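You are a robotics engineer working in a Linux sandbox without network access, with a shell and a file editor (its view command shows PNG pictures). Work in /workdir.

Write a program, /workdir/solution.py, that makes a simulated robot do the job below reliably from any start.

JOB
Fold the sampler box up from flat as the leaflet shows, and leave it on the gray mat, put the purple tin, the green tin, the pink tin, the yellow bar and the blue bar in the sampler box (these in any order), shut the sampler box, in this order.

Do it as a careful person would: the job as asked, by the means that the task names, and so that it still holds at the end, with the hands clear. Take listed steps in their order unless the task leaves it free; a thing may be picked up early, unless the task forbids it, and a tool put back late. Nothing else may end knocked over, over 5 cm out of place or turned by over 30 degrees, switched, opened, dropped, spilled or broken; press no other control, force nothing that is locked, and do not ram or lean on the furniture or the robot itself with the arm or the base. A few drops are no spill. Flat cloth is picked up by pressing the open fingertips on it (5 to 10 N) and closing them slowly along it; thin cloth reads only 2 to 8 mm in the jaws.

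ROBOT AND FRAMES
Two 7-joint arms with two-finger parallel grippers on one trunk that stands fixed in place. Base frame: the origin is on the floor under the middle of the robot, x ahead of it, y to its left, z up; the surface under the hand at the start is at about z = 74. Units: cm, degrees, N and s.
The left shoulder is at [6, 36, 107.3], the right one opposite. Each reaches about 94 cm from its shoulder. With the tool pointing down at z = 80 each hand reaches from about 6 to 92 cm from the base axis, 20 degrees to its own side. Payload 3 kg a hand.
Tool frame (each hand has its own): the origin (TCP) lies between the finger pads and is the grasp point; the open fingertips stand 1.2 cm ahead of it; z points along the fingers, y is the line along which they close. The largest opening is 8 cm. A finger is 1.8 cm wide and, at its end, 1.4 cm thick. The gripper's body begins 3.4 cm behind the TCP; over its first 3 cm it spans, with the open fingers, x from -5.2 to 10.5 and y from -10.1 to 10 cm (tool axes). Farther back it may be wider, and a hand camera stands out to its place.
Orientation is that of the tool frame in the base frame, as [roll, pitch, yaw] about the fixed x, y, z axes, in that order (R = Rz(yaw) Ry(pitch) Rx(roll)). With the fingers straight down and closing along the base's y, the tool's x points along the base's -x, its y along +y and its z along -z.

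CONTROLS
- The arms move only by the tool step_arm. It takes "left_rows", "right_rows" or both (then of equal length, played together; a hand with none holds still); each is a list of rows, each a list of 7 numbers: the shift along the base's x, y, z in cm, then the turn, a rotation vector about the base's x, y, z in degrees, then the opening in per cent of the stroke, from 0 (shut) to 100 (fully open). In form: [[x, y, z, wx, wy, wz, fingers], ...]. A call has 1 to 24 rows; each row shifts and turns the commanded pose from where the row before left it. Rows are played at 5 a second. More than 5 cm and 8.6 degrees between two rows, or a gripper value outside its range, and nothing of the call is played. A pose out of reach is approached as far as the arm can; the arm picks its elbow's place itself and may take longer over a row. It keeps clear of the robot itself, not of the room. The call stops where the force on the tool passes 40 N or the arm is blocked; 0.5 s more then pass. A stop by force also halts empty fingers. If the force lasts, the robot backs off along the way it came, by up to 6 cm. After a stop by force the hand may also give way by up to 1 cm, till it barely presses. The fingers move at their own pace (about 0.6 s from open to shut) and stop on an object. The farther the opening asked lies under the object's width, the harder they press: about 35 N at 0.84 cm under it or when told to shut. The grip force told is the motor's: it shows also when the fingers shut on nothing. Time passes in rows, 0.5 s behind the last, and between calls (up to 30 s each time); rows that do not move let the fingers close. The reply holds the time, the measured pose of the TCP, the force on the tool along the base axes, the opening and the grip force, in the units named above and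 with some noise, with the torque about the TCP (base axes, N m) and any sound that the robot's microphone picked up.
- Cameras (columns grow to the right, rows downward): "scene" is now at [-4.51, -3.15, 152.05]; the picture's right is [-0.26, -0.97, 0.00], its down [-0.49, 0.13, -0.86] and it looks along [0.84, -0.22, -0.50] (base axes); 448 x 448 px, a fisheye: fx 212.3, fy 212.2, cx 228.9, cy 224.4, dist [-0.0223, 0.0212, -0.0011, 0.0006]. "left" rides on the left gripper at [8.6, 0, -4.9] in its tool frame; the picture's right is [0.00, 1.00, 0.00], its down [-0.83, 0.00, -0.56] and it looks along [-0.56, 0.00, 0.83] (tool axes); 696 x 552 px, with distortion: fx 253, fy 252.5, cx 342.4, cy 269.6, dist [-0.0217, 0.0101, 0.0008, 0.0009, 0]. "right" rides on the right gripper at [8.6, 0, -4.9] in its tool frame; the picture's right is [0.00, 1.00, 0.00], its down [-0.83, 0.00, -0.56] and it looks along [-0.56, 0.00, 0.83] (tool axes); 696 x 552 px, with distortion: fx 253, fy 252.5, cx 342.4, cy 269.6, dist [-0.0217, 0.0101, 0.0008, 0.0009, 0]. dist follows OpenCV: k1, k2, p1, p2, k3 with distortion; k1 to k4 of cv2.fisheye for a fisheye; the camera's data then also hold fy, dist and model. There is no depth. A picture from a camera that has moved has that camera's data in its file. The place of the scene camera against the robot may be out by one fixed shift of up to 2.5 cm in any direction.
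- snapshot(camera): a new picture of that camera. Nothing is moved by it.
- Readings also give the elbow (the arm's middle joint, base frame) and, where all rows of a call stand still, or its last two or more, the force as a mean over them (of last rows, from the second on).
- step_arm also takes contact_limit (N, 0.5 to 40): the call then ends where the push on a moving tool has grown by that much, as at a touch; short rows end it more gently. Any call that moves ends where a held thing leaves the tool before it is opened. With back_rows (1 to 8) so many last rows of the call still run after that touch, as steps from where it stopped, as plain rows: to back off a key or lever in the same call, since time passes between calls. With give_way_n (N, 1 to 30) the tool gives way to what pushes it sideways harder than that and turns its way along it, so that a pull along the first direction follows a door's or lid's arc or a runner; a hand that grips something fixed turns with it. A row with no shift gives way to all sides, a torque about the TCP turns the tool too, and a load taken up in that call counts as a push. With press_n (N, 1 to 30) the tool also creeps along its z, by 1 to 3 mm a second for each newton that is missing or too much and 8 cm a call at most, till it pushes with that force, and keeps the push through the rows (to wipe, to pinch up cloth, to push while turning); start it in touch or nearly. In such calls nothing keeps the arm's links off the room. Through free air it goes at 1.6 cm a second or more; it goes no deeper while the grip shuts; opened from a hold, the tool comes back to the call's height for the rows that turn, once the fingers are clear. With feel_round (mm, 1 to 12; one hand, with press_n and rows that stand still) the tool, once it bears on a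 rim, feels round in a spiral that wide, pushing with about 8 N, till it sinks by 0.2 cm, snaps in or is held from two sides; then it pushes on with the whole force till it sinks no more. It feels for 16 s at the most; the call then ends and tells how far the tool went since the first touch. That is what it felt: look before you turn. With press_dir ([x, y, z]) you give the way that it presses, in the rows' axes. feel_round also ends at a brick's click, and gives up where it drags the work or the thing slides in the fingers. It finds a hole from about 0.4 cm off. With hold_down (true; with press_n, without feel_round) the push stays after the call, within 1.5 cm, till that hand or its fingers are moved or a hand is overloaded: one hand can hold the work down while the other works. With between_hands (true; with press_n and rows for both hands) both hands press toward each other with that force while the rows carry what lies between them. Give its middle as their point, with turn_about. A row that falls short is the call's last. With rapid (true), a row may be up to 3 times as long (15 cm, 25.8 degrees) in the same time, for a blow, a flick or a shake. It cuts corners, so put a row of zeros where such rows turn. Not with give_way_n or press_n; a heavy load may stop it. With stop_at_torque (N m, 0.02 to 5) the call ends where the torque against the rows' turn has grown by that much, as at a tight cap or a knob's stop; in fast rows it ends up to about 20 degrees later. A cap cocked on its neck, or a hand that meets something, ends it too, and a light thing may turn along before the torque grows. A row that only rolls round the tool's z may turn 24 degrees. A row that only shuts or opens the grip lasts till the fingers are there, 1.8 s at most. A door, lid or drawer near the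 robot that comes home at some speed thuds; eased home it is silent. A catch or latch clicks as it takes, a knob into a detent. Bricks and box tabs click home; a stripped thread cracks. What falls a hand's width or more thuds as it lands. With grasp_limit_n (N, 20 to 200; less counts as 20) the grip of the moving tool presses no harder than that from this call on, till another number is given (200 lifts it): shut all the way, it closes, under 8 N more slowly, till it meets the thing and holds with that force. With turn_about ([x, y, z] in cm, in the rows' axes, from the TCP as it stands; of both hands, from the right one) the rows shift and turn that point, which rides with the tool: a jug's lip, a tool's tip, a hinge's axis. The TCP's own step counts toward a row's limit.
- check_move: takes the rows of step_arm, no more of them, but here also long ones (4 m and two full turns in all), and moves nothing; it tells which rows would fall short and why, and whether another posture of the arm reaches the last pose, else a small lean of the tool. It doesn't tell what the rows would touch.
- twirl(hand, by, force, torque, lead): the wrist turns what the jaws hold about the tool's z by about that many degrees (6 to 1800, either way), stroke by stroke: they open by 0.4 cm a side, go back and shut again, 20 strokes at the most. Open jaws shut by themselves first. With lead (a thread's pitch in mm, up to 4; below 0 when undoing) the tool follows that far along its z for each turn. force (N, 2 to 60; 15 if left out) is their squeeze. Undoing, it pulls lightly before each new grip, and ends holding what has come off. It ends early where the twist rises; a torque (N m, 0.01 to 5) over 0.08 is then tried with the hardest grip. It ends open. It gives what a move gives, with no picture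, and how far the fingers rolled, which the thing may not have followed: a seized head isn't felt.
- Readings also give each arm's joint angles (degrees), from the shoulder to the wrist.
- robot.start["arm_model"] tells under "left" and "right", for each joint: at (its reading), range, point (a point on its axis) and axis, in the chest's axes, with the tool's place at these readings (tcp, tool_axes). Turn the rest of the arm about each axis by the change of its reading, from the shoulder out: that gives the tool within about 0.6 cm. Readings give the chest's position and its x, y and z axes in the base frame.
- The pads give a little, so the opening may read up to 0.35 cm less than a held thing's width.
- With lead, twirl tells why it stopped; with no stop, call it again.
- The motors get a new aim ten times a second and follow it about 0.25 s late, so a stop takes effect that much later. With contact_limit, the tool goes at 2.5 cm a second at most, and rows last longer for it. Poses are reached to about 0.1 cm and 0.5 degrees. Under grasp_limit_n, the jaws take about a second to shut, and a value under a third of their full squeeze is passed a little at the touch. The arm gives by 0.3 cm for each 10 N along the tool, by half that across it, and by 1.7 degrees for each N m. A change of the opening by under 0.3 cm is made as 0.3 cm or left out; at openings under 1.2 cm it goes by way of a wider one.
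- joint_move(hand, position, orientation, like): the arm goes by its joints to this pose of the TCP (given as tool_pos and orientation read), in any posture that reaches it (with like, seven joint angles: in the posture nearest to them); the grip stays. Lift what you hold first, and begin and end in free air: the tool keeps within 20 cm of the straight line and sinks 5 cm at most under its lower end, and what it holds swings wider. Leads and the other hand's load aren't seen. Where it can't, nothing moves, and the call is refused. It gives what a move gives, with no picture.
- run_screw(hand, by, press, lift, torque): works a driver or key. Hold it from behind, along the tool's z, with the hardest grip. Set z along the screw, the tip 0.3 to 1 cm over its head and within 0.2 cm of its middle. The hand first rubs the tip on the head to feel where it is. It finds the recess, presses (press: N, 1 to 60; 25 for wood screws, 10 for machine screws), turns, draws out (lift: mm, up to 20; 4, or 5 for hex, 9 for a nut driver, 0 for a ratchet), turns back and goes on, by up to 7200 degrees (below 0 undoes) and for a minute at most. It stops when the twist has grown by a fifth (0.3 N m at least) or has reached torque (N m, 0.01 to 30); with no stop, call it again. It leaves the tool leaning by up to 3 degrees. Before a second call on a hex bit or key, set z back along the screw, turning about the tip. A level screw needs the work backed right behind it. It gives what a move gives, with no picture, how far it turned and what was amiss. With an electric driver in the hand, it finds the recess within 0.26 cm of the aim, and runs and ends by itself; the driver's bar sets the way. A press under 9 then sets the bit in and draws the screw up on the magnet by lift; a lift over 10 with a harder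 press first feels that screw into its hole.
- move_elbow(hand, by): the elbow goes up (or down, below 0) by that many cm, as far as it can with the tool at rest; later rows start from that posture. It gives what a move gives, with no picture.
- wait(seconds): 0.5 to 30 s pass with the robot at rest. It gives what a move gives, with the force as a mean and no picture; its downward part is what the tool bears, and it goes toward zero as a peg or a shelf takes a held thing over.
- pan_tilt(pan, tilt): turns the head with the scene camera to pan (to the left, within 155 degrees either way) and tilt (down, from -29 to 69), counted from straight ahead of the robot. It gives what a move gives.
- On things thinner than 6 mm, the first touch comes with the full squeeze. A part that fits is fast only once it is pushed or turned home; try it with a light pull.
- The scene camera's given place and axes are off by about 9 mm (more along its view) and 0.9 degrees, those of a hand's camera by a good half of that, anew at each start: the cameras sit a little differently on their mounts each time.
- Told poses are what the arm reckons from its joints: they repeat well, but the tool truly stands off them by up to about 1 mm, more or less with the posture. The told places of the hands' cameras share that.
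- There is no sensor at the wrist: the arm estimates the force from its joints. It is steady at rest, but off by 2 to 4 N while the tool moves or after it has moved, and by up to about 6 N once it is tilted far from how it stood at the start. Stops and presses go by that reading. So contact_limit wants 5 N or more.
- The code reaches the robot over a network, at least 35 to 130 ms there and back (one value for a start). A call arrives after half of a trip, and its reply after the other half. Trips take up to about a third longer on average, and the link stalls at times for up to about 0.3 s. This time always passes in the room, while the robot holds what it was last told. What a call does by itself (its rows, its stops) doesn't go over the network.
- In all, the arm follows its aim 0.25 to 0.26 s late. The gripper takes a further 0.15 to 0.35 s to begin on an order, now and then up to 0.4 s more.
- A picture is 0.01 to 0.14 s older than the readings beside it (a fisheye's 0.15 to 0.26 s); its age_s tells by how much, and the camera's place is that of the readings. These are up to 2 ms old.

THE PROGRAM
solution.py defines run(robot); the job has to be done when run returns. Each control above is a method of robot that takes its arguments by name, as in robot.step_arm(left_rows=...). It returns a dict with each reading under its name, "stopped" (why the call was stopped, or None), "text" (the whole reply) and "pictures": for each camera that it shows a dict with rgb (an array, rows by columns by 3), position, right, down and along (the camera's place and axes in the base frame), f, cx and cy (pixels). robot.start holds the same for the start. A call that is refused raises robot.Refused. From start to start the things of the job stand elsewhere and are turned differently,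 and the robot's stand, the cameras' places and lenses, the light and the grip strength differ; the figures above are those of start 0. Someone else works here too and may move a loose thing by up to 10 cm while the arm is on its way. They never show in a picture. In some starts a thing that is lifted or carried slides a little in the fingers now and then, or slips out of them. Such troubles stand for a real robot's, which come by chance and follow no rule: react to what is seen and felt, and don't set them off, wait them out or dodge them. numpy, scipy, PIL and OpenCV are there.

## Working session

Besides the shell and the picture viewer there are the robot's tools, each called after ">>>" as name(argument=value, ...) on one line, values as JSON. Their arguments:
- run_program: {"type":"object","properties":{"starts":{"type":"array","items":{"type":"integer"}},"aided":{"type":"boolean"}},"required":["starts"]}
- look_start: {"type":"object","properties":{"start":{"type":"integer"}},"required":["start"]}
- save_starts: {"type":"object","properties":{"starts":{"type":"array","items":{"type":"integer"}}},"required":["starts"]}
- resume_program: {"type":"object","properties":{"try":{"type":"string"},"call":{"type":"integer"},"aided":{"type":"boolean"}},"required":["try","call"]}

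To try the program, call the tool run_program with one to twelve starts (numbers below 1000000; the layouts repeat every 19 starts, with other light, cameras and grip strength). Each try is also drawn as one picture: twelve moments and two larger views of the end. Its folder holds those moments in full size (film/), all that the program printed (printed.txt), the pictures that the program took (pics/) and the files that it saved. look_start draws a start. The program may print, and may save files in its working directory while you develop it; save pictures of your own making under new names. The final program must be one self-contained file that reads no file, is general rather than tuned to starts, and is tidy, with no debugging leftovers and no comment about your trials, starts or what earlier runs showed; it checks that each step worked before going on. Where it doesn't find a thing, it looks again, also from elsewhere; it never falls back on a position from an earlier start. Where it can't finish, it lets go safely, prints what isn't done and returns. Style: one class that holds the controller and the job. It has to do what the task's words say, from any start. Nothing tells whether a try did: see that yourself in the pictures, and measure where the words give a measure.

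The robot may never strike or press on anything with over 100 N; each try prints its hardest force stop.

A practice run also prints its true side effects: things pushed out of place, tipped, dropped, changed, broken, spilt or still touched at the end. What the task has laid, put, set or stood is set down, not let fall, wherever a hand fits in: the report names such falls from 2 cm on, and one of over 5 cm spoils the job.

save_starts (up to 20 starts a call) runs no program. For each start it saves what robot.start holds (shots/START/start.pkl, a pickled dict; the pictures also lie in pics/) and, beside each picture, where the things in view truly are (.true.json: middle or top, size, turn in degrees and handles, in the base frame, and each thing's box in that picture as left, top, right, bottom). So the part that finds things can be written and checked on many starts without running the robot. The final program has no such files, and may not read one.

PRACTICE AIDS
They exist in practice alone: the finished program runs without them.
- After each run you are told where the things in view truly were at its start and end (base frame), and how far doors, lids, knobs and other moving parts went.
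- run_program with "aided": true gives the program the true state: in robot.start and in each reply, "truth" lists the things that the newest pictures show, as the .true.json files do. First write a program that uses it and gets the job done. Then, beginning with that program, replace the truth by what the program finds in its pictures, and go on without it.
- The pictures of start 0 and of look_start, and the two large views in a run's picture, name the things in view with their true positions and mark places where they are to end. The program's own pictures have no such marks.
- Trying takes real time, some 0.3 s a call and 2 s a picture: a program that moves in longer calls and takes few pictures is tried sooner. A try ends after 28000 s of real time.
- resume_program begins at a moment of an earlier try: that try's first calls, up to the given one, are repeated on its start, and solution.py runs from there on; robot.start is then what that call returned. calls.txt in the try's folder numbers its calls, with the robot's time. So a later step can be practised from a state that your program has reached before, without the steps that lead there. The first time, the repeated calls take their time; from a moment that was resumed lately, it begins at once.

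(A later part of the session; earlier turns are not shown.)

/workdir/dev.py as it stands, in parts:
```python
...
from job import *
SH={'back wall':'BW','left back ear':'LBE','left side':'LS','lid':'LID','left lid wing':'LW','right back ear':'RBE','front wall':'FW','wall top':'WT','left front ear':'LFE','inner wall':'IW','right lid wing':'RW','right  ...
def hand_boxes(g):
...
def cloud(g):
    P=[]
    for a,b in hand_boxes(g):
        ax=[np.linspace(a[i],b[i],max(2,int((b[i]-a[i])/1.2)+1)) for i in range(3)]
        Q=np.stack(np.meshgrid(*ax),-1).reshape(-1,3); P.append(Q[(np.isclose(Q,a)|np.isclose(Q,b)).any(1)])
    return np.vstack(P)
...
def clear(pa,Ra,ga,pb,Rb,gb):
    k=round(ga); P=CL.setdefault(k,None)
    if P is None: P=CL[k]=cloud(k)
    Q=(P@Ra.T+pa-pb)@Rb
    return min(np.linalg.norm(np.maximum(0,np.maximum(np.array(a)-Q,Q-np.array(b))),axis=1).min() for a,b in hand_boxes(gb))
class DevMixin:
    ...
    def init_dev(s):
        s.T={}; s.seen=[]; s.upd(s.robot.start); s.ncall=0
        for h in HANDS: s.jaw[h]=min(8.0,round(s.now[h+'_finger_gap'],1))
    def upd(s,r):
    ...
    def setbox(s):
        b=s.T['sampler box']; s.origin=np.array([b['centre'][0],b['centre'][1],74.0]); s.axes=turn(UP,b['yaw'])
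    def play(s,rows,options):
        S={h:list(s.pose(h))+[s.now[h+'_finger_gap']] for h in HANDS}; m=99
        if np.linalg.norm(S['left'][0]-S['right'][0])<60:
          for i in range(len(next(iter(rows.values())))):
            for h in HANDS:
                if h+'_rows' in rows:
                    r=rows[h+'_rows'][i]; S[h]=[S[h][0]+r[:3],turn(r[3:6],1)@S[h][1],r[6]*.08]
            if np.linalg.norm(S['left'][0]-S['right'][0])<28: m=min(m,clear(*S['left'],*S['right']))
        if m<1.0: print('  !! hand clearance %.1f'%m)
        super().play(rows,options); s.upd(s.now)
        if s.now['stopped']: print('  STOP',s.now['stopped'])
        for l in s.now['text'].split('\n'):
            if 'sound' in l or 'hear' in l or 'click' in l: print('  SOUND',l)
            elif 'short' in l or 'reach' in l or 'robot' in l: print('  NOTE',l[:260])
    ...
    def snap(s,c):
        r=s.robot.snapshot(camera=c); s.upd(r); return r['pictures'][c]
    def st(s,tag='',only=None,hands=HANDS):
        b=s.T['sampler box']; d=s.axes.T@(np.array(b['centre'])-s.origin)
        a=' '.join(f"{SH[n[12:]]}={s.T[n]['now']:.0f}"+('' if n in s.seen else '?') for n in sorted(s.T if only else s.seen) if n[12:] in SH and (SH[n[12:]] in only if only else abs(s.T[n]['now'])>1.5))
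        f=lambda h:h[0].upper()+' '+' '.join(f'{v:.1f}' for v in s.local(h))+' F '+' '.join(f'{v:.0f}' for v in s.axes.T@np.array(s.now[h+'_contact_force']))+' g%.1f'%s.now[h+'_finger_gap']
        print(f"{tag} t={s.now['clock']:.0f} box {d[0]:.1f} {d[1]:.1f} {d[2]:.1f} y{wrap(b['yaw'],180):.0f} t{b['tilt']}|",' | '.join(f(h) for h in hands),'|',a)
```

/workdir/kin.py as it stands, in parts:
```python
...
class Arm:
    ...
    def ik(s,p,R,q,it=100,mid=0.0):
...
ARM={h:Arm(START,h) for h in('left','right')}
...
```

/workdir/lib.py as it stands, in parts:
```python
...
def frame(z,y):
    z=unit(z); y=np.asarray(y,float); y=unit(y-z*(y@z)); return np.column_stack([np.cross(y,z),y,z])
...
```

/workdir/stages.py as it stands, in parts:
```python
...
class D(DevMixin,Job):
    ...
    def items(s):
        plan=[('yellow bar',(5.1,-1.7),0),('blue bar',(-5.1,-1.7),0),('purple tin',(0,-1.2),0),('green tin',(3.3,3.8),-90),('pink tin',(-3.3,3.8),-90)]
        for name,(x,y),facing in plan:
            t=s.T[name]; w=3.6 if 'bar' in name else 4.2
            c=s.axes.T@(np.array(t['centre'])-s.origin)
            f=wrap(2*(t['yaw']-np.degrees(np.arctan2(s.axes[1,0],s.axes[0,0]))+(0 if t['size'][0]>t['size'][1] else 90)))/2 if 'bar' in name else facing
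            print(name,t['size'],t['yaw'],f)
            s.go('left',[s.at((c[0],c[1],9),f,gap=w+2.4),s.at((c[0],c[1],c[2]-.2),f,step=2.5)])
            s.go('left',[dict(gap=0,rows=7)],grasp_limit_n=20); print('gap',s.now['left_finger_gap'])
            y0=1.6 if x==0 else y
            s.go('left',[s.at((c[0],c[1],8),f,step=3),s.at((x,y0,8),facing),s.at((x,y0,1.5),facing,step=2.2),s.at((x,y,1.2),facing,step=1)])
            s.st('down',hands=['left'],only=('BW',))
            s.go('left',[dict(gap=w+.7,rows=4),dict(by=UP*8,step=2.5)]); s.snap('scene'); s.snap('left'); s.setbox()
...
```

```bash
mkdir -p /workdir/src && cd /workdir && cat > src/a_head.py <<'E'
"""Folds the sampler box up from flat, packs the tins and bars into it and shuts it.

The box's frame has its origin under the middle of the base, on the mat. Y points to the lid, X to the side that
is turned toward the robot. Lengths are in cm, angles in degrees.
"""
import cv2
import numpy as np
from scipy import ndimage
from scipy.spatial.transform import Rotation

HANDS = ('left', 'right')
UP = np.array([0.0, 0.0, 1.0])
TO_LID = np.array([0.0, 1.0, 0.0])

# The hand: fingertips ahead of the TCP, a finger's thickness, the middle of each wrist's range of turn.
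TIP, FINGER = 1.2, 1.4
WRIST_MIDDLE = {'left': 5.0, 'right': 75.0}

# The blank: hinges from the middle of the base, and widths of the panels.
CARD, HINGE_Z = 0.25, 0.125
SIDE_X, EAR_Y, WALL_Y, WING_X = 9.13, 7.27, 7.56, 8.72
WALL, WALL_TOP, INNER, LID, FLAP = 5.25, 0.57, 5.4, 14.25, 4.4
RIM_Z = HINGE_Z + WALL


def sin(degrees):
    return np.sin(np.radians(degrees))


def cos(degrees):
    return np.cos(np.radians(degrees))


def wrap(degrees, about=0.0):
    return (degrees - about + 180.0) % 360.0 - 180.0 + about


def turn(axis, degrees=1.0):
    return Rotation.from_rotvec(np.radians(degrees) * np.asarray(axis, float)).as_matrix()


E
cat > src/b_motion.py <<'E'
class BoxPacker:
    def __init__(self, robot):
        self.robot = robot
        self.now = robot.start
        self.jaw = {hand: self.now[hand + '_finger_gap'] for hand in HANDS}
        self.aim = {}
        self.origin, self.yaw = np.array([0.0, 0.0, 74.0]), 180.0
        self.angle = {name: 0.0 for name in PANELS}
        self.mount = {hand: np.zeros(6) for hand in HANDS}
        self.mat = None

    # ------------------------------------------------------------------ motion

    @property
    def axes(self):
        return turn(UP, self.yaw)

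    def pose(self, hand):
        return (np.array(self.now[hand + '_tool_pos'], float),
                Rotation.from_euler('xyz', self.now[hand + '_orientation'], degrees=True).as_matrix())

    def tips(self, hand):
        """Where the fingertips are in the box's frame."""
        place, turned = self.pose(hand)
        return self.axes.T @ (place + TIP * turned[:, 2] - self.origin)

    def at(self, point, facing, lean=0.0, edge=None, **more):
        """A stop of a path, with the fingertips at a point of the box's frame.

        The camera's side of the hand faces `facing`, and the hand leans toward the lid by `lean`. With `edge`, a
        direction, the point is where the outer edge of the fingertip on that side goes.
        """
        turned = turn([-lean, 0, 0]) @ turn(UP, facing) @ np.diag([1.0, -1.0, -1.0])
        place = np.asarray(point, float) - TIP * turned[:, 2]
        if edge is not None:
            place -= turned[:, 1] * np.sign(turned[:, 1] @ edge) * (FINGER + more.get('gap', 0.0) / 2)
        return dict(place=self.origin + self.axes @ place, turned=self.axes @ turned, **more)

    def by(self, x, y, z, **more):
        """A stop that lies a shift along the box's axes from the one before."""
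        return dict(by=self.axes @ [x, y, z], **more)

    def rows(self, hand, path, onward=False):
        """Rows through the stops of a path, from the measured pose or onward from the last aim."""
        def split(matrix):
            yaw = wrap(np.degrees(np.arctan2(-matrix[0, 1], matrix[1, 1])), WRIST_MIDDLE[hand])
            return yaw, turn(UP, -yaw) @ matrix

        place, turned = self.aim[hand] if onward and hand in self.aim else self.pose(hand)
        rows = []
        for stop in path:
            shift = stop.get('place', place) + stop.get('by', 0.0) - place
            gap, new_gap = self.jaw[hand], stop.get('gap', self.jaw[hand])
            (yaw, lean), (new_yaw, new_lean) = split(turned), split(stop.get('turned', turned))
            tilt = Rotation.from_matrix(new_lean @ lean.T).as_rotvec(degrees=True)
            count = int(np.ceil(max(np.linalg.norm(shift) / stop.get('step', 4.0), stop.get('rows', 1),
                                    np.hypot(new_yaw - yaw, np.linalg.norm(tilt)) / 8.0) - 1e-6))
            for part in np.arange(1, count + 1) / count:
                following = turn(UP, yaw + (new_yaw - yaw) * part) @ turn(tilt, part) @ lean
                opening = gap + (new_gap - gap) * part if stop.get('ramp') else new_gap
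                rows.append([*shift / count, *Rotation.from_matrix(following @ turned.T).as_rotvec(degrees=True),
                             np.clip(opening / 8 * 100, 0, 100)])
                turned = following
            place, self.jaw[hand] = place + shift, new_gap
        self.aim[hand] = place, turned
        return rows

    def play(self, rows, options):
        self.now = self.robot.step_arm(**rows, **options)

    def try_move(self, left=None, right=None, onward=False, **options):
        """Moves one hand or both along their paths and tells whether they got through."""
        plans = {hand: self.rows(hand, path, onward) for hand, path in zip(HANDS, (left, right)) if path}
        count = max(map(len, plans.values()))
        for rows in plans.values():
            rows += [[0.0] * 6 + rows[-1][6:]] * (count - len(rows))
        for first in range(0, count, 24):
            self.play({hand + '_rows': np.array(rows[first:first + 24], float).tolist()
                       for hand, rows in plans.items()}, options)
            if self.now['stopped'] or 'out of reach' in self.now['text']:
                self.aim = {}
                return False
        return True

    def move(self, left=None, right=None, **options):
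        if not self.try_move(left, right, **options):
            raise RuntimeError(self.now['stopped'] or 'a pose is out of reach')

    def go(self, hand, path, **options):
        self.move(**{hand: path}, **options)

    def wait(self, seconds):
        self.now = self.robot.wait(seconds=seconds)

    def press(self, hand, force, rows=4):
        self.go(hand, [dict(rows=rows)], press_n=force, press_dir=[0, 0, -1], hold_down=True)

    def rise(self, height, *hands):
        """Lifts the hands straight up till their fingertips are at least that high."""
        self.move(**{hand: [dict(by=UP * max(height - self.tips(hand)[2], 0), step=2.5)] for hand in hands or HANDS})

E
cat > src/d_steps.py <<'E'
    # ------------------------------------------------------------------ folding

    def slide_blank(self, x, y, grip):
        """Drags the blank under the right hand's fingertips to a place, its lid to the right."""
        def error():
            return np.array([x, y, self.origin[2]]) - self.origin, wrap(180 - self.yaw)

        self.move(left=[self.at((0, -14, 20), -90, gap=8)], right=[self.at((0, grip, 10), 0, gap=8)])
        self.look()
        self.go('right', [self.at((0, grip, 1.3), 0, step=2.5), self.at((0, grip, 0.45), 0, step=0.4)])
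        for _ in range(5):
            self.look('left')
            shift, twist = error()
            if np.linalg.norm(shift) < 0.5 and abs(twist) < 1.5:
                break
            place, turned = self.pose('right')
            goal = self.origin + shift + turn(UP, twist) @ (place - self.origin)
            path = [dict(rows=2), dict(place=goal, turned=turn(UP, twist) @ turned, step=1.0, rows=max(3, abs(twist) / 2.5))]
            self.go('right', path, press_n=8, press_dir=[0, 0, -1])
        self.rise(8, 'right')

    def pin(self, hand, y, **other):
        """Holds the blank down with open fingertips."""
        self.move(**{hand: [self.at((0, y, 10), 0, gap=8)]}, **other)
        self.look()
        self.go(hand, [self.at((0, y, 1.4), 0, step=2.5), self.at((0, y, 0.55), 0, step=0.5)])
        self.press(hand, 26)

    def lift_edge(self, hand, hinge, out, width, facing, first, arc):
        """Raises a flat panel by its cut edge with the back of a finger, and follows `arc` under it.

        A short first stroke sets the crease, so that the edge stands high enough to get under it.
        """
        def at(reach, z, **more):
            return self.at(hinge + out * reach + UP * (z + floor), facing, edge=-out, gap=0, **more)

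        floor = 0.0
        self.go(hand, [at(width - 2.4, 8)])
        self.look(hand)
        self.go(hand, [at(width - 2.4, 2, step=2.5), at(width - 2.4, 0.7, step=0.7)])
        self.go(hand, [at(width - 2.4, -0.1, step=0.2), dict(rows=1)])
        floor = self.tips(hand)[2] - CARD
        self.go(hand, [at(width - 2.4, 0.8), at(width + 0.7, 0.8), at(width + 0.7, 0.55)], onward=True)
        start = [at(width + 0.6, 0.08, step=0.25), at(width + 0.1, 0.08, step=0.25), at(width - 0.6, 0.08, step=0.35)]
        stroke = [at(width * cos(a) - 0.6, 0.08 + width * sin(a), step=0.33 if a < 15 else 0.5)
                  for a in np.arange(10, first + 1, 9.5)]
        self.go(hand, start + stroke + [at(width + 0.7, width * sin(first), step=0.9), at(width + 0.7, 0.55, step=1)])
        self.note('one')
        self.go(hand, start + [at(reach, z, step=0.55) for reach, z in arc], contact_limit=16)
        self.note('two')

    def fold(self, hand, hinge, out, width, facing, end, hold, lean=0):
        """Raises a flat panel and bends it on to the angle `end`, from which it springs back."""
        hinge, out = np.array([*hinge, 0.0]), np.array([*out, 0.0])

        def at(angle, **more):
            radius = width - 1.1
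            point = (hinge + out * (radius * cos(angle) + 0.15 * sin(angle))
                     + UP * (HINGE_Z + radius * sin(angle) - 0.15 * cos(angle)))
            return self.at(point, facing, lean * np.clip((angle - 84) / 50, 0, 1), edge=-out, **more)

        self.lift_edge(hand, hinge, out, width, facing, 29,
                       [(width * cos(a) - 0.5, width * sin(a) - 0.45) for a in (20, 32, 44, 56, 68)])
        self.go(hand, [at(a) for a in np.linspace(84, end - 12, 6)] + [at(end, step=0.25)])
        self.note('end')
        if hold:
            self.wait(hold)
        self.go(hand, [at(a) for a in np.linspace(end - 18, 55, 6)] + [dict(by=UP * 6)])

    def fold_side(self, side):
        """The hand whose shoulder is farther off folds the near side, the other one the far side."""
        hand, holder, end = ('left', 'right', -1) if side > 0 else ('right', 'left', 1)
        self.pin(holder, -11.5 * end, **{hand: [self.at((13.4 * side, 5.5 * end, 10), 90 * end, gap=0)]})
        self.fold(hand, (SIDE_X * side, 5.5 * end), (side, 0), WALL, 90 * end, 146, 4)
        self.rise(10)

    def fold_ear(self, side, end):
        """One hand clamps the side while the other sweeps its ear in and squeezes it against the side."""
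        hand, holder = ('right', 'left') if end > 0 else ('left', 'right')

        def clamp(x, z, **more):
            return self.at((side * x, -5 * end, z), -90 * end, -20 * end, **more)

        def at(x, y, z=3.15, **more):
            return self.at((side * x, end * y, z), 90 * end, 12 * end, **more)

        def sweep(angle, z=3.15, **more):
            return at(SIDE_X - 3.9 * sin(angle) + 3.2, EAR_Y + 3.9 * cos(angle), z, **more)

        self.move(**{holder: [clamp(9.7, 9, gap=4)], hand: [sweep(-38, 9, gap=5)]})
        self.look()
        self.go(holder, [clamp(9.7, 8), clamp(9.7, 3, step=1.7)])
        self.go(holder, [clamp(9.5, 3, gap=0, rows=5), clamp(9.3, 3, rows=2)], grasp_limit_n=20)
        self.look(hand)
        self.go(hand, [sweep(-38, 8), sweep(-38, step=1.7)] + [sweep(a) for a in range(-20, 121, 14)])
        self.go(hand, [at(SIDE_X - 0.2, 3.9, rows=2), at(SIDE_X - 0.21, 3.9, gap=0.65, ramp=True, rows=6), dict(rows=5)])
        self.note('pinch')
        self.go(hand, [at(SIDE_X - 0.2, 3.9, gap=5, ramp=True, rows=4), *map(sweep, (120, 100, 80, 65)), sweep(65, 9, step=2)])
        self.go(holder, [dict(gap=3, rows=4), dict(by=UP * 6, step=2)])

    def roll_front(self):
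        """Raises the front wall, creases its top, rolls the inner wall down over the ears and clicks it home."""
        x = 5.8

        def edge(y, z, lean, toward, **more):
            return self.at((x, y - WALL_Y, z), 0, -lean, edge=toward * TO_LID, gap=0.7, **more)

        def pads(inner, outer, z, **more):
            return self.at((x, (inner + outer) / 2 - WALL_Y, z), 0, gap=inner - outer, ramp=True, **more)

        self.move(left=[self.at((x, -18, 10), 0, gap=0)], right=[self.at((0, 6.8, 10), 90, 12, gap=0)])
        self.look()
        self.go('right', [self.at((0, 6.8, 2.4), 90, 12, step=2), self.at((0, 6.8, 1.5), 90, 12, step=0.4)])
        self.press('right', 20)
        knee = WALL + WALL_TOP / 2
        self.lift_edge('left', np.array([x, -WALL_Y - knee, 0]), -TO_LID, INNER + WALL_TOP / 2, 0, 48,
                       [(10.55 * cos(a) - knee, 10.55 * sin(a) - 0.85) for a in (15, 30, 45, 60)])
        self.look('left')
        self.go('left', [edge(-2.5, 9.05, 10, 1, step=0.7), edge(0.5, 9.25, 22, 1, step=0.7), edge(2.6, 8.95, 35, 1, step=0.7)])
        self.note('up')
        self.go('left', [edge(0.6, 6.7, 35, -1, step=0.25), edge(0.8, 5.8, 35, -1, step=0.25)])
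        self.note('on')
        self.go('right', [dict(by=UP * 1.5, step=0.5), self.at((0, 16, 5), 90, 15, gap=8, step=2)])
        self.go('left', [edge(0.85, 5.2, 35, -1, step=0.2), edge(0.85, 4.6, 35, -1, step=0.2)], onward=True)
        self.note('creased')
        self.go('right', [self.at((0, 16, 1.3), 90, 15, step=2), self.at((0, 16, 0.7), 90, 15, step=0.4)])
        self.press('right', 15)
        self.go('left', [edge(0.9, 6.2, 35, -1, step=0.3), pads(3.6, 2.9, 6.4, step=0.5), pads(3.9, -3.7, 6.3, rows=6)], onward=True)
        self.note('astride')
        for stop in ((3.9, -3.5, 5.0), (3.8, -2.4, 3.9), (3.3, -1.1, 2.9), (2.5, -0.4, 2.2), (1.4, -0.3, 1.9), (0.75, -0.2, 1.8)):
            self.go('left', [pads(*stop, step=0.4)], onward=True, contact_limit=22)
            self.note('pads')
        self.go('left', [dict(gap=0, rows=6)], grasp_limit_n=25)
        for _ in range(5):
            self.go('left', [dict(by=-UP * 0.3, rows=3)])
            self.note('down')
            if 'click' in self.now['text'] or self.now['left_contact_force'][2] > 30:
                break
        self.go('left', [dict(gap=4, rows=4), dict(by=UP * 3, step=1.5)])
        self.go('left', [self.at((0, -7.3, 3), 0), self.at((0, -7.3, 1.8), 0, step=1), self.at((0, -7.3, 1.2), 0, step=0.3)])
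        self.go('left', [dict(rows=10)], press_n=28, press_dir=[0, 0, -1])
        self.note('seat')
        self.rise(10)

    def fold_lid_part(self, side, end, hold):
        """Folds a wing of the lid, or with side 0 its flap, while the left hand holds the lid down."""
        def holder(z, **more):
            return self.at((-1.7 * side or -2, 15.75 + (side == 0), z + 0.5), 90, -35, **more)

        edge_y = WALL_Y + WALL + LID
        hinge, out, facing = ((WING_X * side, 23.3), (side, 0), 90) if side else ((5.5, edge_y), (0, 1), 0)
        self.move(left=[holder(8, gap=8)], right=[self.at((*np.add(hinge, 3.4 * np.array(out)), 10), facing, gap=0)])
        self.look('right')
        self.go('left', [holder(1.4, step=2.5), holder(0.55, step=0.5)])
        self.press('left', 26)
        self.fold('right', hinge, out, FLAP, facing, end, hold, lean=0 if side else 30)
        self.rise(9)

    def under_lid(self, back, reach=2.5, **more):
        """The right fingertips under the lid's far edge, with the back wall and the lid in line at that angle."""
        far = (WALL + LID + 0.1) * np.array([cos(back), sin(back)]) + 0.15 * np.array([sin(back), -cos(back)])
        way = max(back, 45)
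        y, z = far + [WALL_Y, HINGE_Z] - reach * np.array([cos(way), sin(way)]) + [0.64, -0.64]
        return self.at((0, y, z), 90, 45, **more)

    def raise_back(self):
        """Tilts the box by its front wall to get a finger under the lid, and raises the back wall with it."""
        def roll(tilt, z=1.45, **more):
            return self.at((0, -7.3 + 0.4 * (cos(tilt) - 1) - z * sin(tilt), 0.4 * sin(tilt) + z * cos(tilt)), 0, -tilt, **more)

        self.move(left=[roll(0, 10, gap=4)], right=[self.at((0, 31, 10), 90, 20, gap=2)])
        self.look()
        self.move(left=[roll(0, 8), roll(0, step=2)], right=[self.at((0, 32, 9), 90, 45), self.at((0, 32, 5), 90, 45)])
        self.go('left', [dict(gap=0, rows=7)], grasp_limit_n=25)
        self.go('left', [roll(tilt) for tilt in (4, 8, 12, 16)])
        self.look('right')
        self.go('right', [self.under_lid(23, step=1.5)])
        self.go('left', [roll(tilt) for tilt in (12, 8, 4, 0)])
        self.press('left', 15)
        self.go('right', [self.under_lid(a, 2.5 - 0.7 * a / 90) for a in np.linspace(28, 98, 14)])
        self.note('back')
        self.go('right', [self.under_lid(a) for a in np.linspace(90, 34, 7)] + [self.by(0, 4, -1)])
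        self.go('left', [dict(gap=4, rows=4), dict(by=UP * 9, step=2)])

    # ------------------------------------------------------------------ shutting

    def shut_lid(self):
        """The right hand brings the lid over and then backs the box, while the left one tucks the flap in."""
        pivot = np.array([WALL_Y, RIM_Z])

        def hold(y, z, **more):
            return self.at((0, y - 4.5 * cos(20), z - 4 * sin(20)), 0, -20, **more)

        def on_lid(angle, reach, **more):
            lift = CARD / 2 + 0.9 * abs(sin(angle - 45))
            y, z = pivot + reach * np.array([-sin(angle), cos(angle)]) + lift * np.array([cos(angle), sin(angle)])
            return self.at((0, y, z), 90, 45, **more)

        def astride(angle, flap, gap=3.5, above=0.0, **more):
            along, normal = np.array([-sin(angle), cos(angle)]), np.array([cos(angle), sin(angle)])
            jaws, outside = np.array([cos(20), sin(20)]), along * sin(flap) + normal * cos(flap)
            inset = (CARD / 2 * (cos(flap) - 1) - 3.5 * jaws @ outside) / sin(flap)
            y, z = pivot + (LID - inset) * along + CARD / 2 * normal - jaws * gap / 2 + above * np.array([-jaws[1], jaws[0]])
            return self.at((0, y, z), 0, -20, gap=gap, ramp=True, **more)

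        def behind(y, z, **more):
            return self.at((0, y + 0.74, z - 0.52), 90, 35, **more)

        self.move(left=[hold(-7.3, 11, gap=8)], right=[self.under_lid(26, -2, gap=0)])
        self.look()
        back = self.angle['back'] - 3
        self.move(left=[hold(-7.3, 6.8, step=2), hold(-7.3, 5.85, step=0.4)],
                  right=[self.under_lid(back - 2, -1), self.under_lid(back + 1)], grasp_limit_n=200)
        self.press('left', 10)
        self.go('right', [self.under_lid(a, 2.0) for a in np.linspace(back + 8, 92, 10)] + [on_lid(a, 12.6) for a in (12, 18, 24, 29)])
        self.note('29')
        self.go('left', [dict(by=UP, step=0.7), hold(-13, 7.5, step=2), hold(-15, 16, gap=3.5)])
        self.go('right', [on_lid(36, 12.6), on_lid(43, 12.3), on_lid(50, 11.8), on_lid(56, 11), on_lid(56, 6, step=1.2)])
        self.look('left')
        self.go('left', [astride(56, 80, above=6), astride(56, 80, above=2), astride(60, 78, step=1)])
        self.note('taken')
        self.go('right', [self.by(0, 3, 0, step=1.5), behind(10, 7, gap=8), behind(9, 4.8, step=1.5), behind(7.7, 4.8, step=0.5)])
        self.go('left', [astride(64, 88, rows=3), astride(65, 106, rows=4), dict(rows=2)])
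        self.look('left')
        self.go('left', [astride(72, 104, rows=3), astride(77, 101, rows=3)], contact_limit=12)
        self.note('77')
        self.go('left', [astride(79, 100, 8, rows=8)])
        self.go('left', [astride(a, 179 - a, 8, rows=2) for a in (83, 87, 89.5)], contact_limit=12)
        self.note('down')
        self.wait(4)
        self.go('left', [dict(by=UP * 8, step=1)])
        self.go('right', [self.by(0, 2, 0, step=0.5), dict(by=UP * 10)])

E
cat > src/model.py <<'E'
def blank_panels():
    """For each panel: the one it hangs on, a point of its hinge, the way from there out, and its outline when flat."""
    def mirrored(half):
        return half + [(-x, y) for x, y in half[::-1]]

    top, inner = -WALL_Y - WALL, -WALL_Y - WALL - WALL_TOP
    lid, flap = WALL_Y + WALL, WALL_Y + WALL + LID
    panels = {
        'base': (None, (0, 0), (0, 1), mirrored([(SIDE_X, -WALL_Y), (SIDE_X, WALL_Y)])),
        'front': ('base', (0, -WALL_Y), (0, -1), mirrored([(9.3, -WALL_Y), (9.3, top)])),
        'top': ('front', (0, top), (0, -1), mirrored([(9.3, top), (9.3, inner)])),
        'inner': ('top', (0, inner), (0, -1), mirrored([(9.05, inner), (8.75, inner - INNER + 0.2)])),
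        'back': ('base', (0, WALL_Y), (0, 1), mirrored([(9.3, WALL_Y), (9.3, lid)])),
        'lid': ('back', (0, lid), (0, 1), mirrored([(WING_X, lid), (WING_X, flap)])),
        'flap': ('lid', (0, flap), (0, 1), mirrored([(8.5, flap), (7.6, flap + FLAP)]))}
    for side, name in ((1, 'near'), (-1, 'far')):
        rim = SIDE_X + WALL
        panels[name + ' side'] = ('base', (SIDE_X * side, 0), (side, 0),
                                  [(x * side, y) for x, y in ((SIDE_X, -EAR_Y), (rim, -EAR_Y), (rim, EAR_Y), (SIDE_X, EAR_Y))])
        wing = [(0, 0.3), (1, 0.5), (2.1, 1.4), (3.35, 2.9), (FLAP, 5.2), (FLAP, 11.7), (0, 13.6)]
        panels[name + ' wing'] = ('lid', (WING_X * side, 0), (side, 0), [((WING_X + u) * side, lid + s) for u, s in wing])
        ear = [(9.45, EAR_Y), (rim - 0.14, EAR_Y), (rim - 0.14, 11.2), (13.3, 13.1), (9.45, 13.1)]
        for end, place in ((1, ' back ear'), (-1, ' front ear')):
            panels[name + place] = (name + ' side', (0, EAR_Y * end), (0, end), [(x * side, y * end) for x, y in ear])
    return panels


PANELS = blank_panels()


E
cat > build.py <<'E'
"""Joins the parts in src/ into one module."""
import sys
parts=['a_head','model','b_motion','c_vision','d_steps','e_items','f_job']
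import os
text=''.join(open(f'/workdir/src/{p}.py').read() for p in parts if os.path.exists(f'/workdir/src/{p}.py'))
open(sys.argv[1] if len(sys.argv)>1 else '/workdir/packer.py','w').write(text.rstrip()+'\n')
E
cat > aided.py <<'E'
"""Dev subclass: logging, truth, data recording."""
import pickle, numpy as np
from packer import *
from dev import clear
TN={'back wall':'back','left back ear':'far back ear','left side':'far side','lid':'lid','left lid wing':'far wing','right back ear':'near back ear','front wall':'front','wall top':'top','left front ear':'far front ear','inner wall':'inner','right lid wing':'near wing','right side':'near side','right front ear':'near front ear','lid flap':'flap'}
AB={'back':'BW','far back ear':'fBE','far side':'fS','lid':'LID','far wing':'fW','near back ear':'nBE','front':'FW','top':'WT','far front ear':'fFE','inner':'IW','near wing':'nW','near side':'nS','near front ear':'nFE','flap':'FL'}
def true_box(T,seen):
    b=T['sampler box']; c=np.array(b['centre'][:2]); yaw=wrap(b['yaw'],180); num=0; den=1/.29**2
    for n,Y in(('back wall',7.56),('front wall',-7.56),('lid',12.81),('lid flap',27.06),('wall top',-12.81),('inner wall',-13.38)):
        t=T.get('sampler box '+n)
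        if t and 'sampler box '+n in seen and 'pivot' in t and abs(t['pivot'][2]-74.2)<.15 and abs(np.hypot(*(t['pivot'][:2]-c))-abs(Y))<.25:
            d=(np.array(t['pivot'][:2])-c)*np.sign(Y); a=wrap(np.degrees(np.arctan2(d[1],d[0]))-90-yaw); w=1/np.degrees(.04/abs(Y))**2
            if abs(a)<1: num+=w*a; den+=w
    return c,yaw+num/den
class Log:
    verbose=True
    def init_dev(s):
        s.T={}; s.seen=[]; s.upd(s.robot.start); s.nlook=0; s.last={}; s.stage=''; s.q6=99; s.moved={}
    def upd(s,r):
        if r.get('truth'): s.seen=[t['name'] for t in r['truth']]
        for t in r.get('truth',[]):
            o=s.T.get(t['name'])
            if o and 'centre' in t and (t['name']=='sampler box' or ' tin' in t['name'] or ' bar' in t['name']):
                d=np.subtract(t['centre'],o['centre'])
                if np.linalg.norm(d)>1.5 and min(np.linalg.norm(s.pose(h)[0]-t['centre']) for h in HANDS)>(5 if t['name']!='sampler box' else 0): print('  MOVED',t['name'],d.round(1),'t=%.0f'%s.now['clock'])
            s.T[t['name']]=t
    def angles(s): return {TN[n[12:]]:t['now'] for n,t in s.T.items() if n[12:] in TN}
    def play(s,rows,options):
        S={h:list(s.pose(h))+[s.now[h+'_finger_gap']] for h in HANDS}; m=99
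        for i in range(len(next(iter(rows.values())))):
            for h in HANDS:
                if h+'_rows' in rows:
                    r=rows[h+'_rows'][i]; S[h]=[S[h][0]+r[:3],turn(r[3:6])@S[h][1],r[6]*.08]
            if i%2 and np.linalg.norm(S['left'][0]-S['right'][0])<26: m=min(m,clear(*S['left'],*S['right']))
        if m<1.0: print('  !! hand clearance %.1f'%m)
        super().play(rows,options); s.upd(s.now)
        s.q6=min(s.q6,*(abs(s.now[h+'_joint angles'][5]) for h in HANDS))
        if s.now['stopped']: print('  STOP t=%.0f'%s.now['clock'],s.now['stopped'][:150])
        for l in s.now['text'].split('\n'):
            if 'hear' in l: print('  SOUND t=%.0f'%s.now['clock'],l)
            elif 'short' in l or 'reach' in l or 'robot' in l: print('  NOTE',l[:260])
    def wait(s,t):
        super().wait(t); s.upd(s.now)
    def note(s,tag=''):
        if not s.T or not s.verbose: return
        b=s.T['sampler box']; d=s.axes.T@(np.array(b['centre'])-s.origin); A=s.angles()
        a=' '.join(f'{AB[n]}={v:.0f}' for n,v in A.items() if abs(v-s.last.get(n,0))>.9); s.last.update({n:v for n,v in A.items() if abs(v-s.last.get(n,0))>.9})
        f=lambda h:h[0].upper()+' '+' '.join(f'{v:.1f}' for v in s.tips(h))+' F '+' '.join(f'{v:.0f}' for v in s.axes.T@np.array(s.now[h+'_contact_force']))+' g%.1f'%s.now[h+'_finger_gap']
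        print(f"{tag} t={s.now['clock']:.0f} box {d[0]:.1f} {d[1]:.1f} y{wrap(b['yaw']-s.yaw):.0f}{' t%d'%b['tilt'] if b['tilt'] else ''} q6={s.q6:.0f}|",' | '.join(f(h) for h in HANDS),'|',a); s.q6=99
    def record(s,cams,tag):
        pics={}
        for c in cams:
            r=s.robot.snapshot(camera=c); s.upd(r); pics[c]=dict(r['pictures'][c])
        s.nlook+=1
        import cv2
        out={c:{**p,'rgb':cv2.imencode('.png',p['rgb'])[1]} for c,p in pics.items()}
        pickle.dump(dict(tag=s.stage+'/'+tag,pics=out,now={k:v for k,v in s.now.items() if k not in('pictures','truth')},T=dict(s.T),seen=list(s.seen),origin=s.origin.copy(),yaw=s.yaw,angle=dict(s.angle)),open(f"look_{s.now['clock']:06.1f}_{s.nlook:03d}.pkl",'wb'))
        return pics
class Aided(Log,BoxPacker):
    def look(s,*hands,**k):
        import inspect
        s.record(hands or HANDS,inspect.stack()[1].function)
        c,s.yaw=true_box(s.T,s.seen); s.origin=np.array([*c,74.04]); s.angle.update(s.angles())
    def overview(s):
        s.move(left=[s.at((0,-12,14),-90,gap=8)],right=[s.at((0,22,14),90,gap=8)]); s.look(); s.note('== '+s.stage)
    def items(s):
        plan=[('yellow bar',(5.1,-1.7),0),('blue bar',(-5.1,-1.7),0),('purple tin',(0,-1.2),0),('green tin',(3.3,3.8),-90),('pink tin',(-3.3,3.8),-90)]
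        s.go('left',[s.at((0,-16,24),0,gap=8),s.at((4,-42,26),0)]); s.record(['left','scene'],'board')
        for name,(x,y),facing in plan:
            w=3.6 if 'bar' in name else 4.2
            for z in(9,7):
                t=s.T[name]; c=s.axes.T@(np.array(t['centre'])-s.origin)
                f=wrap(2*(t['yaw']-s.yaw+90))/2 if 'bar' in name else facing
                s.go('left',[s.at((c[0],c[1],z),f,gap=w+2.4)]); s.record(['left'],'over '+name)
            s.go('left',[s.at((c[0],c[1],c[2]-.2),f,step=2.5)])
            s.go('left',[dict(gap=0,rows=7)],grasp_limit_n=20); s.record(['left'],'held '+name)
            y0=1.6 if x==0 else y
            ok=s.try_move(left=[s.at((c[0],c[1],8),f,step=3),s.at((x,y0,8),facing)]); s.record(['left'],'carried '+name)
            p,R=s.pose('left'); print(name,'in hand',(R.T@(np.array(s.T[name]['centre'])-p)).round(2),'tilt',s.T[name]['tilt'],'gap',s.now['left_finger_gap'])
            if ok: s.try_move(left=[s.at((x,y0,1.5),facing,step=2.2),s.at((x,y,1.2),facing,step=1)])
            s.go('left',[dict(gap=w+.7,rows=4),dict(by=UP*8,step=2.5)]); s.look('left')
    def whole(s,first=0):
        def survey():
            s.move(left=[s.at((-54,-30,34),-90,gap=8)],right=[s.at((-54,40,34),90,gap=8)]); s.record(['left','right','scene'],'survey')
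            s.mat=np.array(s.T['gray mat'].get('centre',s.T['gray mat'].get('top'))[:2]); c,s.yaw=true_box(s.T,s.seen); s.origin=np.array([*c,74.04])
            s.slide_blank(s.mat[0]-6,s.mat[1]-3,11.5)
            s.move(left=[s.at((0,-14,20),-90)],right=[s.at((0,22,20),90)]); s.look()
            s.move(left=[s.at((3,-10,14),0)],right=[s.at((3,16,14),0)]); s.look()
        def shift():
            x=np.clip(56,s.mat[0]-6,s.mat[0]+3)
            if abs(x-s.origin[0])>1.5: s.slide_blank(x,s.mat[1]-3,17)
        steps=[('survey',survey),('near side',lambda:s.fold_side(1)),('far side',lambda:(s.fold_side(-1),s.overview())),
          ('far front ear',lambda:s.fold_ear(-1,-1)),('far back ear',lambda:s.fold_ear(-1,1)),('shift',shift),
          ('near front ear',lambda:s.fold_ear(1,-1)),('near back ear',lambda:(s.fold_ear(1,1),s.overview())),('roll',lambda:(s.roll_front(),s.overview())),
          ('near wing',lambda:s.fold_lid_part(1,170,2)),('far wing',lambda:s.fold_lid_part(-1,170,2)),('flap',lambda:(s.fold_lid_part(0,125,0),s.overview())),
          ('back',lambda:(s.raise_back(),s.look())),('items',s.items),('shut',lambda:(s.shut_lid(),s.overview()))]
        for s.stage,f in steps[first:]:
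            try: f(); s.note('== '+s.stage)
            except RuntimeError as e: s.note('FAILED '+s.stage); s.record(HANDS,'failed'); return
E
python3 build.py && cat > mock.py <<'E'
"""Offline stand-in: integrates rows, tracks joints, reports clearances."""
import numpy as np, cv2, sys
from aided import *
from dev import cloud, hand_boxes
from kin import ARM
Rot=Rotation
class Fake:
    def __init__(s,poses,box,mat):
        s.P={h:[np.array(poses[h][0],float),poses[h][1].copy(),8.0] for h in HANDS}; s.t=0; s.box=box; s.mat=mat
        s.q={h:ARM[h].ik(*s.P[h][:2],ARM[h].q0,300,mid=.002)[0] for h in HANDS}; s.start=s.read(); s.reset(); s.log=[]
    def reset(s): s.w=dict(hand=99,wrist=99,near=99,far=0,q6=99,low=99,leaf=99)
    def read(s):
        r=dict(stopped=None,text='',clock=s.t)
        for h,(p,R,g) in s.P.items():
            r.update({h+'_tool_pos':p.copy(),h+'_orientation':Rot.from_matrix(R).as_euler('xyz',degrees=True),h+'_finger_gap':g,h+'_contact_force':[0,0,0]})
        return r
    def step_arm(s,left_rows=None,right_rows=None,**o):
        rows=dict(left=left_rows,right=right_rows); w=s.w
        for i in range(len(left_rows or right_rows)):
            ch={}
            for h in HANDS:
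                if rows[h]:
                    r=rows[h][i]; assert np.linalg.norm(r[:3])<=5 and np.linalg.norm(r[3:6])<=8.6,r
                    s.P[h]=[s.P[h][0]+r[:3],turn(r[3:6],1)@s.P[h][1],r[6]*.08]; p,R,g=s.P[h]
                    if i%3==0:
                        q,e=ARM[h].ik(p,R,s.q[h],30); s.q[h]=q; w['q6']=min(w['q6'],q[5])
                        d=np.hypot(*((p-20*R[:,2])[:2]-[6,36 if h=='left' else -36])); w['near']=min(w['near'],d); w['far']=max(w['far'],d)
                        C=cloud(round(g)); Q=C@R.T+p; w['low']=min(w['low'],Q[C[:,2]<-3.5,2].min()-74)
                        w['leaf']=min(w['leaf'],np.maximum(abs(Q[:,1]-s.mat[1])-21,np.maximum(Q[:,2]-102,(s.mat[0]+18.3+.73*(Q[:,2]-74)-Q[:,0])*.81)).min())
                p,R,g=s.P[h]; ch[h]=np.array([p-R[:,2]*d for d in (11,14,17,20,23)])
            w['wrist']=min(w['wrist'],np.linalg.norm(ch['left'][:,None]-ch['right'],axis=2).min())
            if i%2 and np.linalg.norm(s.P['left'][0]-s.P['right'][0])<28: w['hand']=min(w['hand'],clear(*s.P['left'],*s.P['right']))
            s.t+=.2
        s.t+=.5; return s.read()
    def wait(s,seconds): s.t+=seconds; return s.read()
class M(Aided):
    def play(s,rows,o): BoxPacker.play(s,rows,o)
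    def look(s,*a,**k): s.angle['back']=31
    def record(s,*a): pass
    def items(s): pass
    def upd(s,r): pass
    def slide_blank(s,x,y,g):
        s.origin=np.array([x,y,74.04]); s.yaw=180; BoxPacker.slide_blank(s,x,y,g)
    def note(s,tag=''):
        r=s.robot; r.log.append((tag,{h:(s.axes.T@(p-s.origin),s.axes.T@R,g) for h,(p,R,g) in r.P.items()}))
        if tag.startswith('==') and r.w['wrist']<99: print(f'{tag:18} t={r.t:.0f}',' '.join(f'{a}={b:.1f}' for a,b in r.w.items())); r.reset()
def make(mat):
    R=np.diag([-1.,1,-1]); s=M(Fake(dict(left=([53,35,102],R),right=([60,-11,103],R)),None,mat)); s.init_dev()
    s.T={'gray mat':dict(top=[*mat,74]),'sampler box':dict(centre=[mat[0]-6,mat[1]-3,74.2],yaw=180)}; return s
if __name__=='__main__':
    for mat in eval(sys.argv[1]): print(mat); make(mat).whole()
E
python3 mock.py "[(52.1,-11),(67.1,-6)]"
```

```text
(52.1, -11)
== survey          t=15 hand=5.4 wrist=25.5 near=37.9 far=58.1 q6=7.4 low=6.3 leaf=19.2
== near side       t=43 hand=3.0 wrist=18.5 near=39.5 far=55.4 q6=8.4 low=5.6 leaf=19.3
== far side        t=75 hand=3.3 wrist=18.5 near=40.1 far=58.9 q6=22.5 low=5.6 leaf=0.8
== far front ear   t=91 hand=2.2 wrist=15.6 near=42.1 far=65.2 q6=14.4 low=4.8 leaf=3.7
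== far back ear    t=106 hand=2.2 wrist=15.6 near=49.5 far=62.5 q6=15.9 low=4.8 leaf=3.7
== shift           t=112 hand=12.1 wrist=22.5 near=48.2 far=61.8 q6=15.8 low=6.3 leaf=12.0
== near front ear  t=130 hand=2.2 wrist=15.6 near=40.6 far=58.4 q6=3.5 low=4.8 leaf=15.2
== near back ear   t=146 hand=2.2 wrist=15.6 near=35.1 far=62.1 q6=1.7 low=4.8 leaf=15.1
== roll            t=209 hand=4.9 wrist=22.5 near=49.1 far=65.1 q6=2.9 low=3.6 leaf=6.8
== near wing       t=237 hand=0.0 wrist=17.0 near=33.9 far=77.2 q6=4.4 low=2.9 leaf=4.8
== far wing        t=262 hand=0.0 wrist=14.9 near=40.5 far=71.5 q6=21.4 low=2.9 leaf=2.3
== flap            t=292 hand=0.0 wrist=16.6 near=44.2 far=77.8 q6=12.6 low=2.9 leaf=4.6
== back            t=311 hand=4.9 wrist=21.8 near=49.1 far=65.1 q6=19.8 low=1.6 leaf=9.8
== shut            t=346 hand=1.7 wrist=21.2 near=49.1 far=63.9 q6=18.2 low=2.9 leaf=8.1
(67.1, -6)
== survey          t=15 hand=5.4 wrist=25.5 near=47.1 far=63.2 q6=24.2 low=6.3 leaf=19.2
== near side       t=43 hand=3.0 wrist=18.5 near=55.2 far=62.3 q6=22.1 low=5.6 leaf=19.3
== far side        t=75 hand=3.3 wrist=18.5 near=55.3 far=74.7 q6=33.1 low=5.6 leaf=0.8
== far front ear   t=91 hand=2.2 wrist=15.6 near=57.5 far=76.1 q6=31.5 low=4.8 leaf=3.7
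== far back ear    t=106 hand=2.2 wrist=15.6 near=65.3 far=72.6 q6=32.9 low=4.8 leaf=3.7
== near front ear  t=122 hand=2.2 wrist=15.6 near=47.7 far=69.0 q6=9.2 low=4.8 leaf=14.1
== near back ear   t=139 hand=2.2 wrist=15.6 near=42.2 far=64.2 q6=7.3 low=4.8 leaf=22.4
== roll            t=202 hand=4.9 wrist=22.5 near=54.9 far=66.8 q6=15.2 low=3.6 leaf=14.1
== near wing       t=230 hand=0.0 wrist=17.0 near=40.1 far=78.7 q6=7.6 low=2.9 leaf=12.1
== far wing        t=255 hand=0.0 wrist=14.9 near=46.6 far=72.2 q6=25.5 low=2.9 leaf=3.1
== flap            t=285 hand=0.0 wrist=16.6 near=49.6 far=79.2 q6=15.8 low=2.9 leaf=10.7
== back            t=304 hand=4.9 wrist=21.8 near=55.1 far=66.8 q6=25.5 low=1.6 leaf=15.4
== shut            t=339 hand=1.7 wrist=21.2 near=55.1 far=66.2 q6=22.7 low=2.9 leaf=15.4
```

```bash
cd /workdir && python3 - <<'E'
t=open('src/d_steps.py').read()
t=t.replace('''        def holder(z, **more):
            return self.at((-1.7 * side or -2, 15.75 + (side == 0), z + 0.5), 90, -35, **more)
''','''        def holder(z, y=14.8, **more):
            return self.at((-1.7 * side or -2, y + (side == 0), z + 0.5), 90, -35, **more)
''').replace("((WING_X * side, 23.3), (side, 0), 90)","((WING_X * side, 23.6), (side, 0), 90)")
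t=t.replace('''        self.move(left=[holder(8, gap=8)], right=[self.at((*np.add(hinge, 3.4 * np.array(out)), 10), facing, gap=0)])
        self.look('right')
        self.go('left', [holder(1.4, step=2.5), holder(0.55, step=0.5)])
''','''        self.move(left=[holder(9, 6, gap=8)], right=[dict(rows=2), self.at((*np.add(hinge, 3.4 * np.array(out)), 9), facing, gap=0)])
        self.look('right')
        self.go('left', [holder(7.5, 12), holder(1.4, step=2.5), holder(0.55, step=0.5)])
''')
open('src/d_steps.py','w').write(t)
t=open('aided.py').read().replace("s.slide_blank(s.mat[0]-6,","s.slide_blank(s.mat[0]-7,"); open('aided.py','w').write(t)
E
python3 build.py && python3 mock.py "[(52.1,-11)]"; cat > solution.py <<'E'
import sys
sys.path.insert(0,'/workdir')
from aided import *
def run(robot):
    s=Aided(robot); s.init_dev(); s.whole()
E
```

```text
(52.1, -11)
== survey          t=15 hand=5.4 wrist=25.5 near=36.9 far=58.1 q6=6.4 low=6.3 leaf=20.1
== near side       t=43 hand=3.0 wrist=18.5 near=38.5 far=54.8 q6=7.5 low=5.6 leaf=20.1
== far side        t=75 hand=3.3 wrist=18.5 near=39.1 far=58.0 q6=21.8 low=5.6 leaf=1.6
== far front ear   t=91 hand=2.2 wrist=15.6 near=41.1 far=64.3 q6=13.3 low=4.8 leaf=4.5
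== far back ear    t=106 hand=2.2 wrist=15.6 near=48.6 far=61.7 q6=14.9 low=4.8 leaf=4.5
== shift           t=112 hand=12.0 wrist=22.5 near=47.6 far=61.2 q6=15.9 low=6.3 leaf=12.0
== near front ear  t=130 hand=2.2 wrist=15.6 near=40.6 far=58.4 q6=3.5 low=4.8 leaf=15.2
== near back ear   t=146 hand=2.2 wrist=15.6 near=35.1 far=62.1 q6=1.7 low=4.8 leaf=15.1
== roll            t=209 hand=4.9 wrist=22.5 near=49.1 far=65.1 q6=2.7 low=3.6 leaf=6.8
== near wing       t=238 hand=1.2 wrist=18.1 near=33.9 far=73.3 q6=4.3 low=2.9 leaf=4.8
== far wing        t=264 hand=1.2 wrist=18.1 near=37.0 far=70.8 q6=18.1 low=2.9 leaf=2.3
== flap            t=294 hand=2.9 wrist=21.3 near=44.2 far=77.4 q6=12.5 low=2.9 leaf=3.4
== back            t=313 hand=4.9 wrist=21.8 near=49.1 far=65.1 q6=20.0 low=1.6 leaf=9.8
== shut            t=348 hand=1.7 wrist=21.2 near=49.1 far=63.9 q6=18.3 low=2.9 leaf=8.1
```

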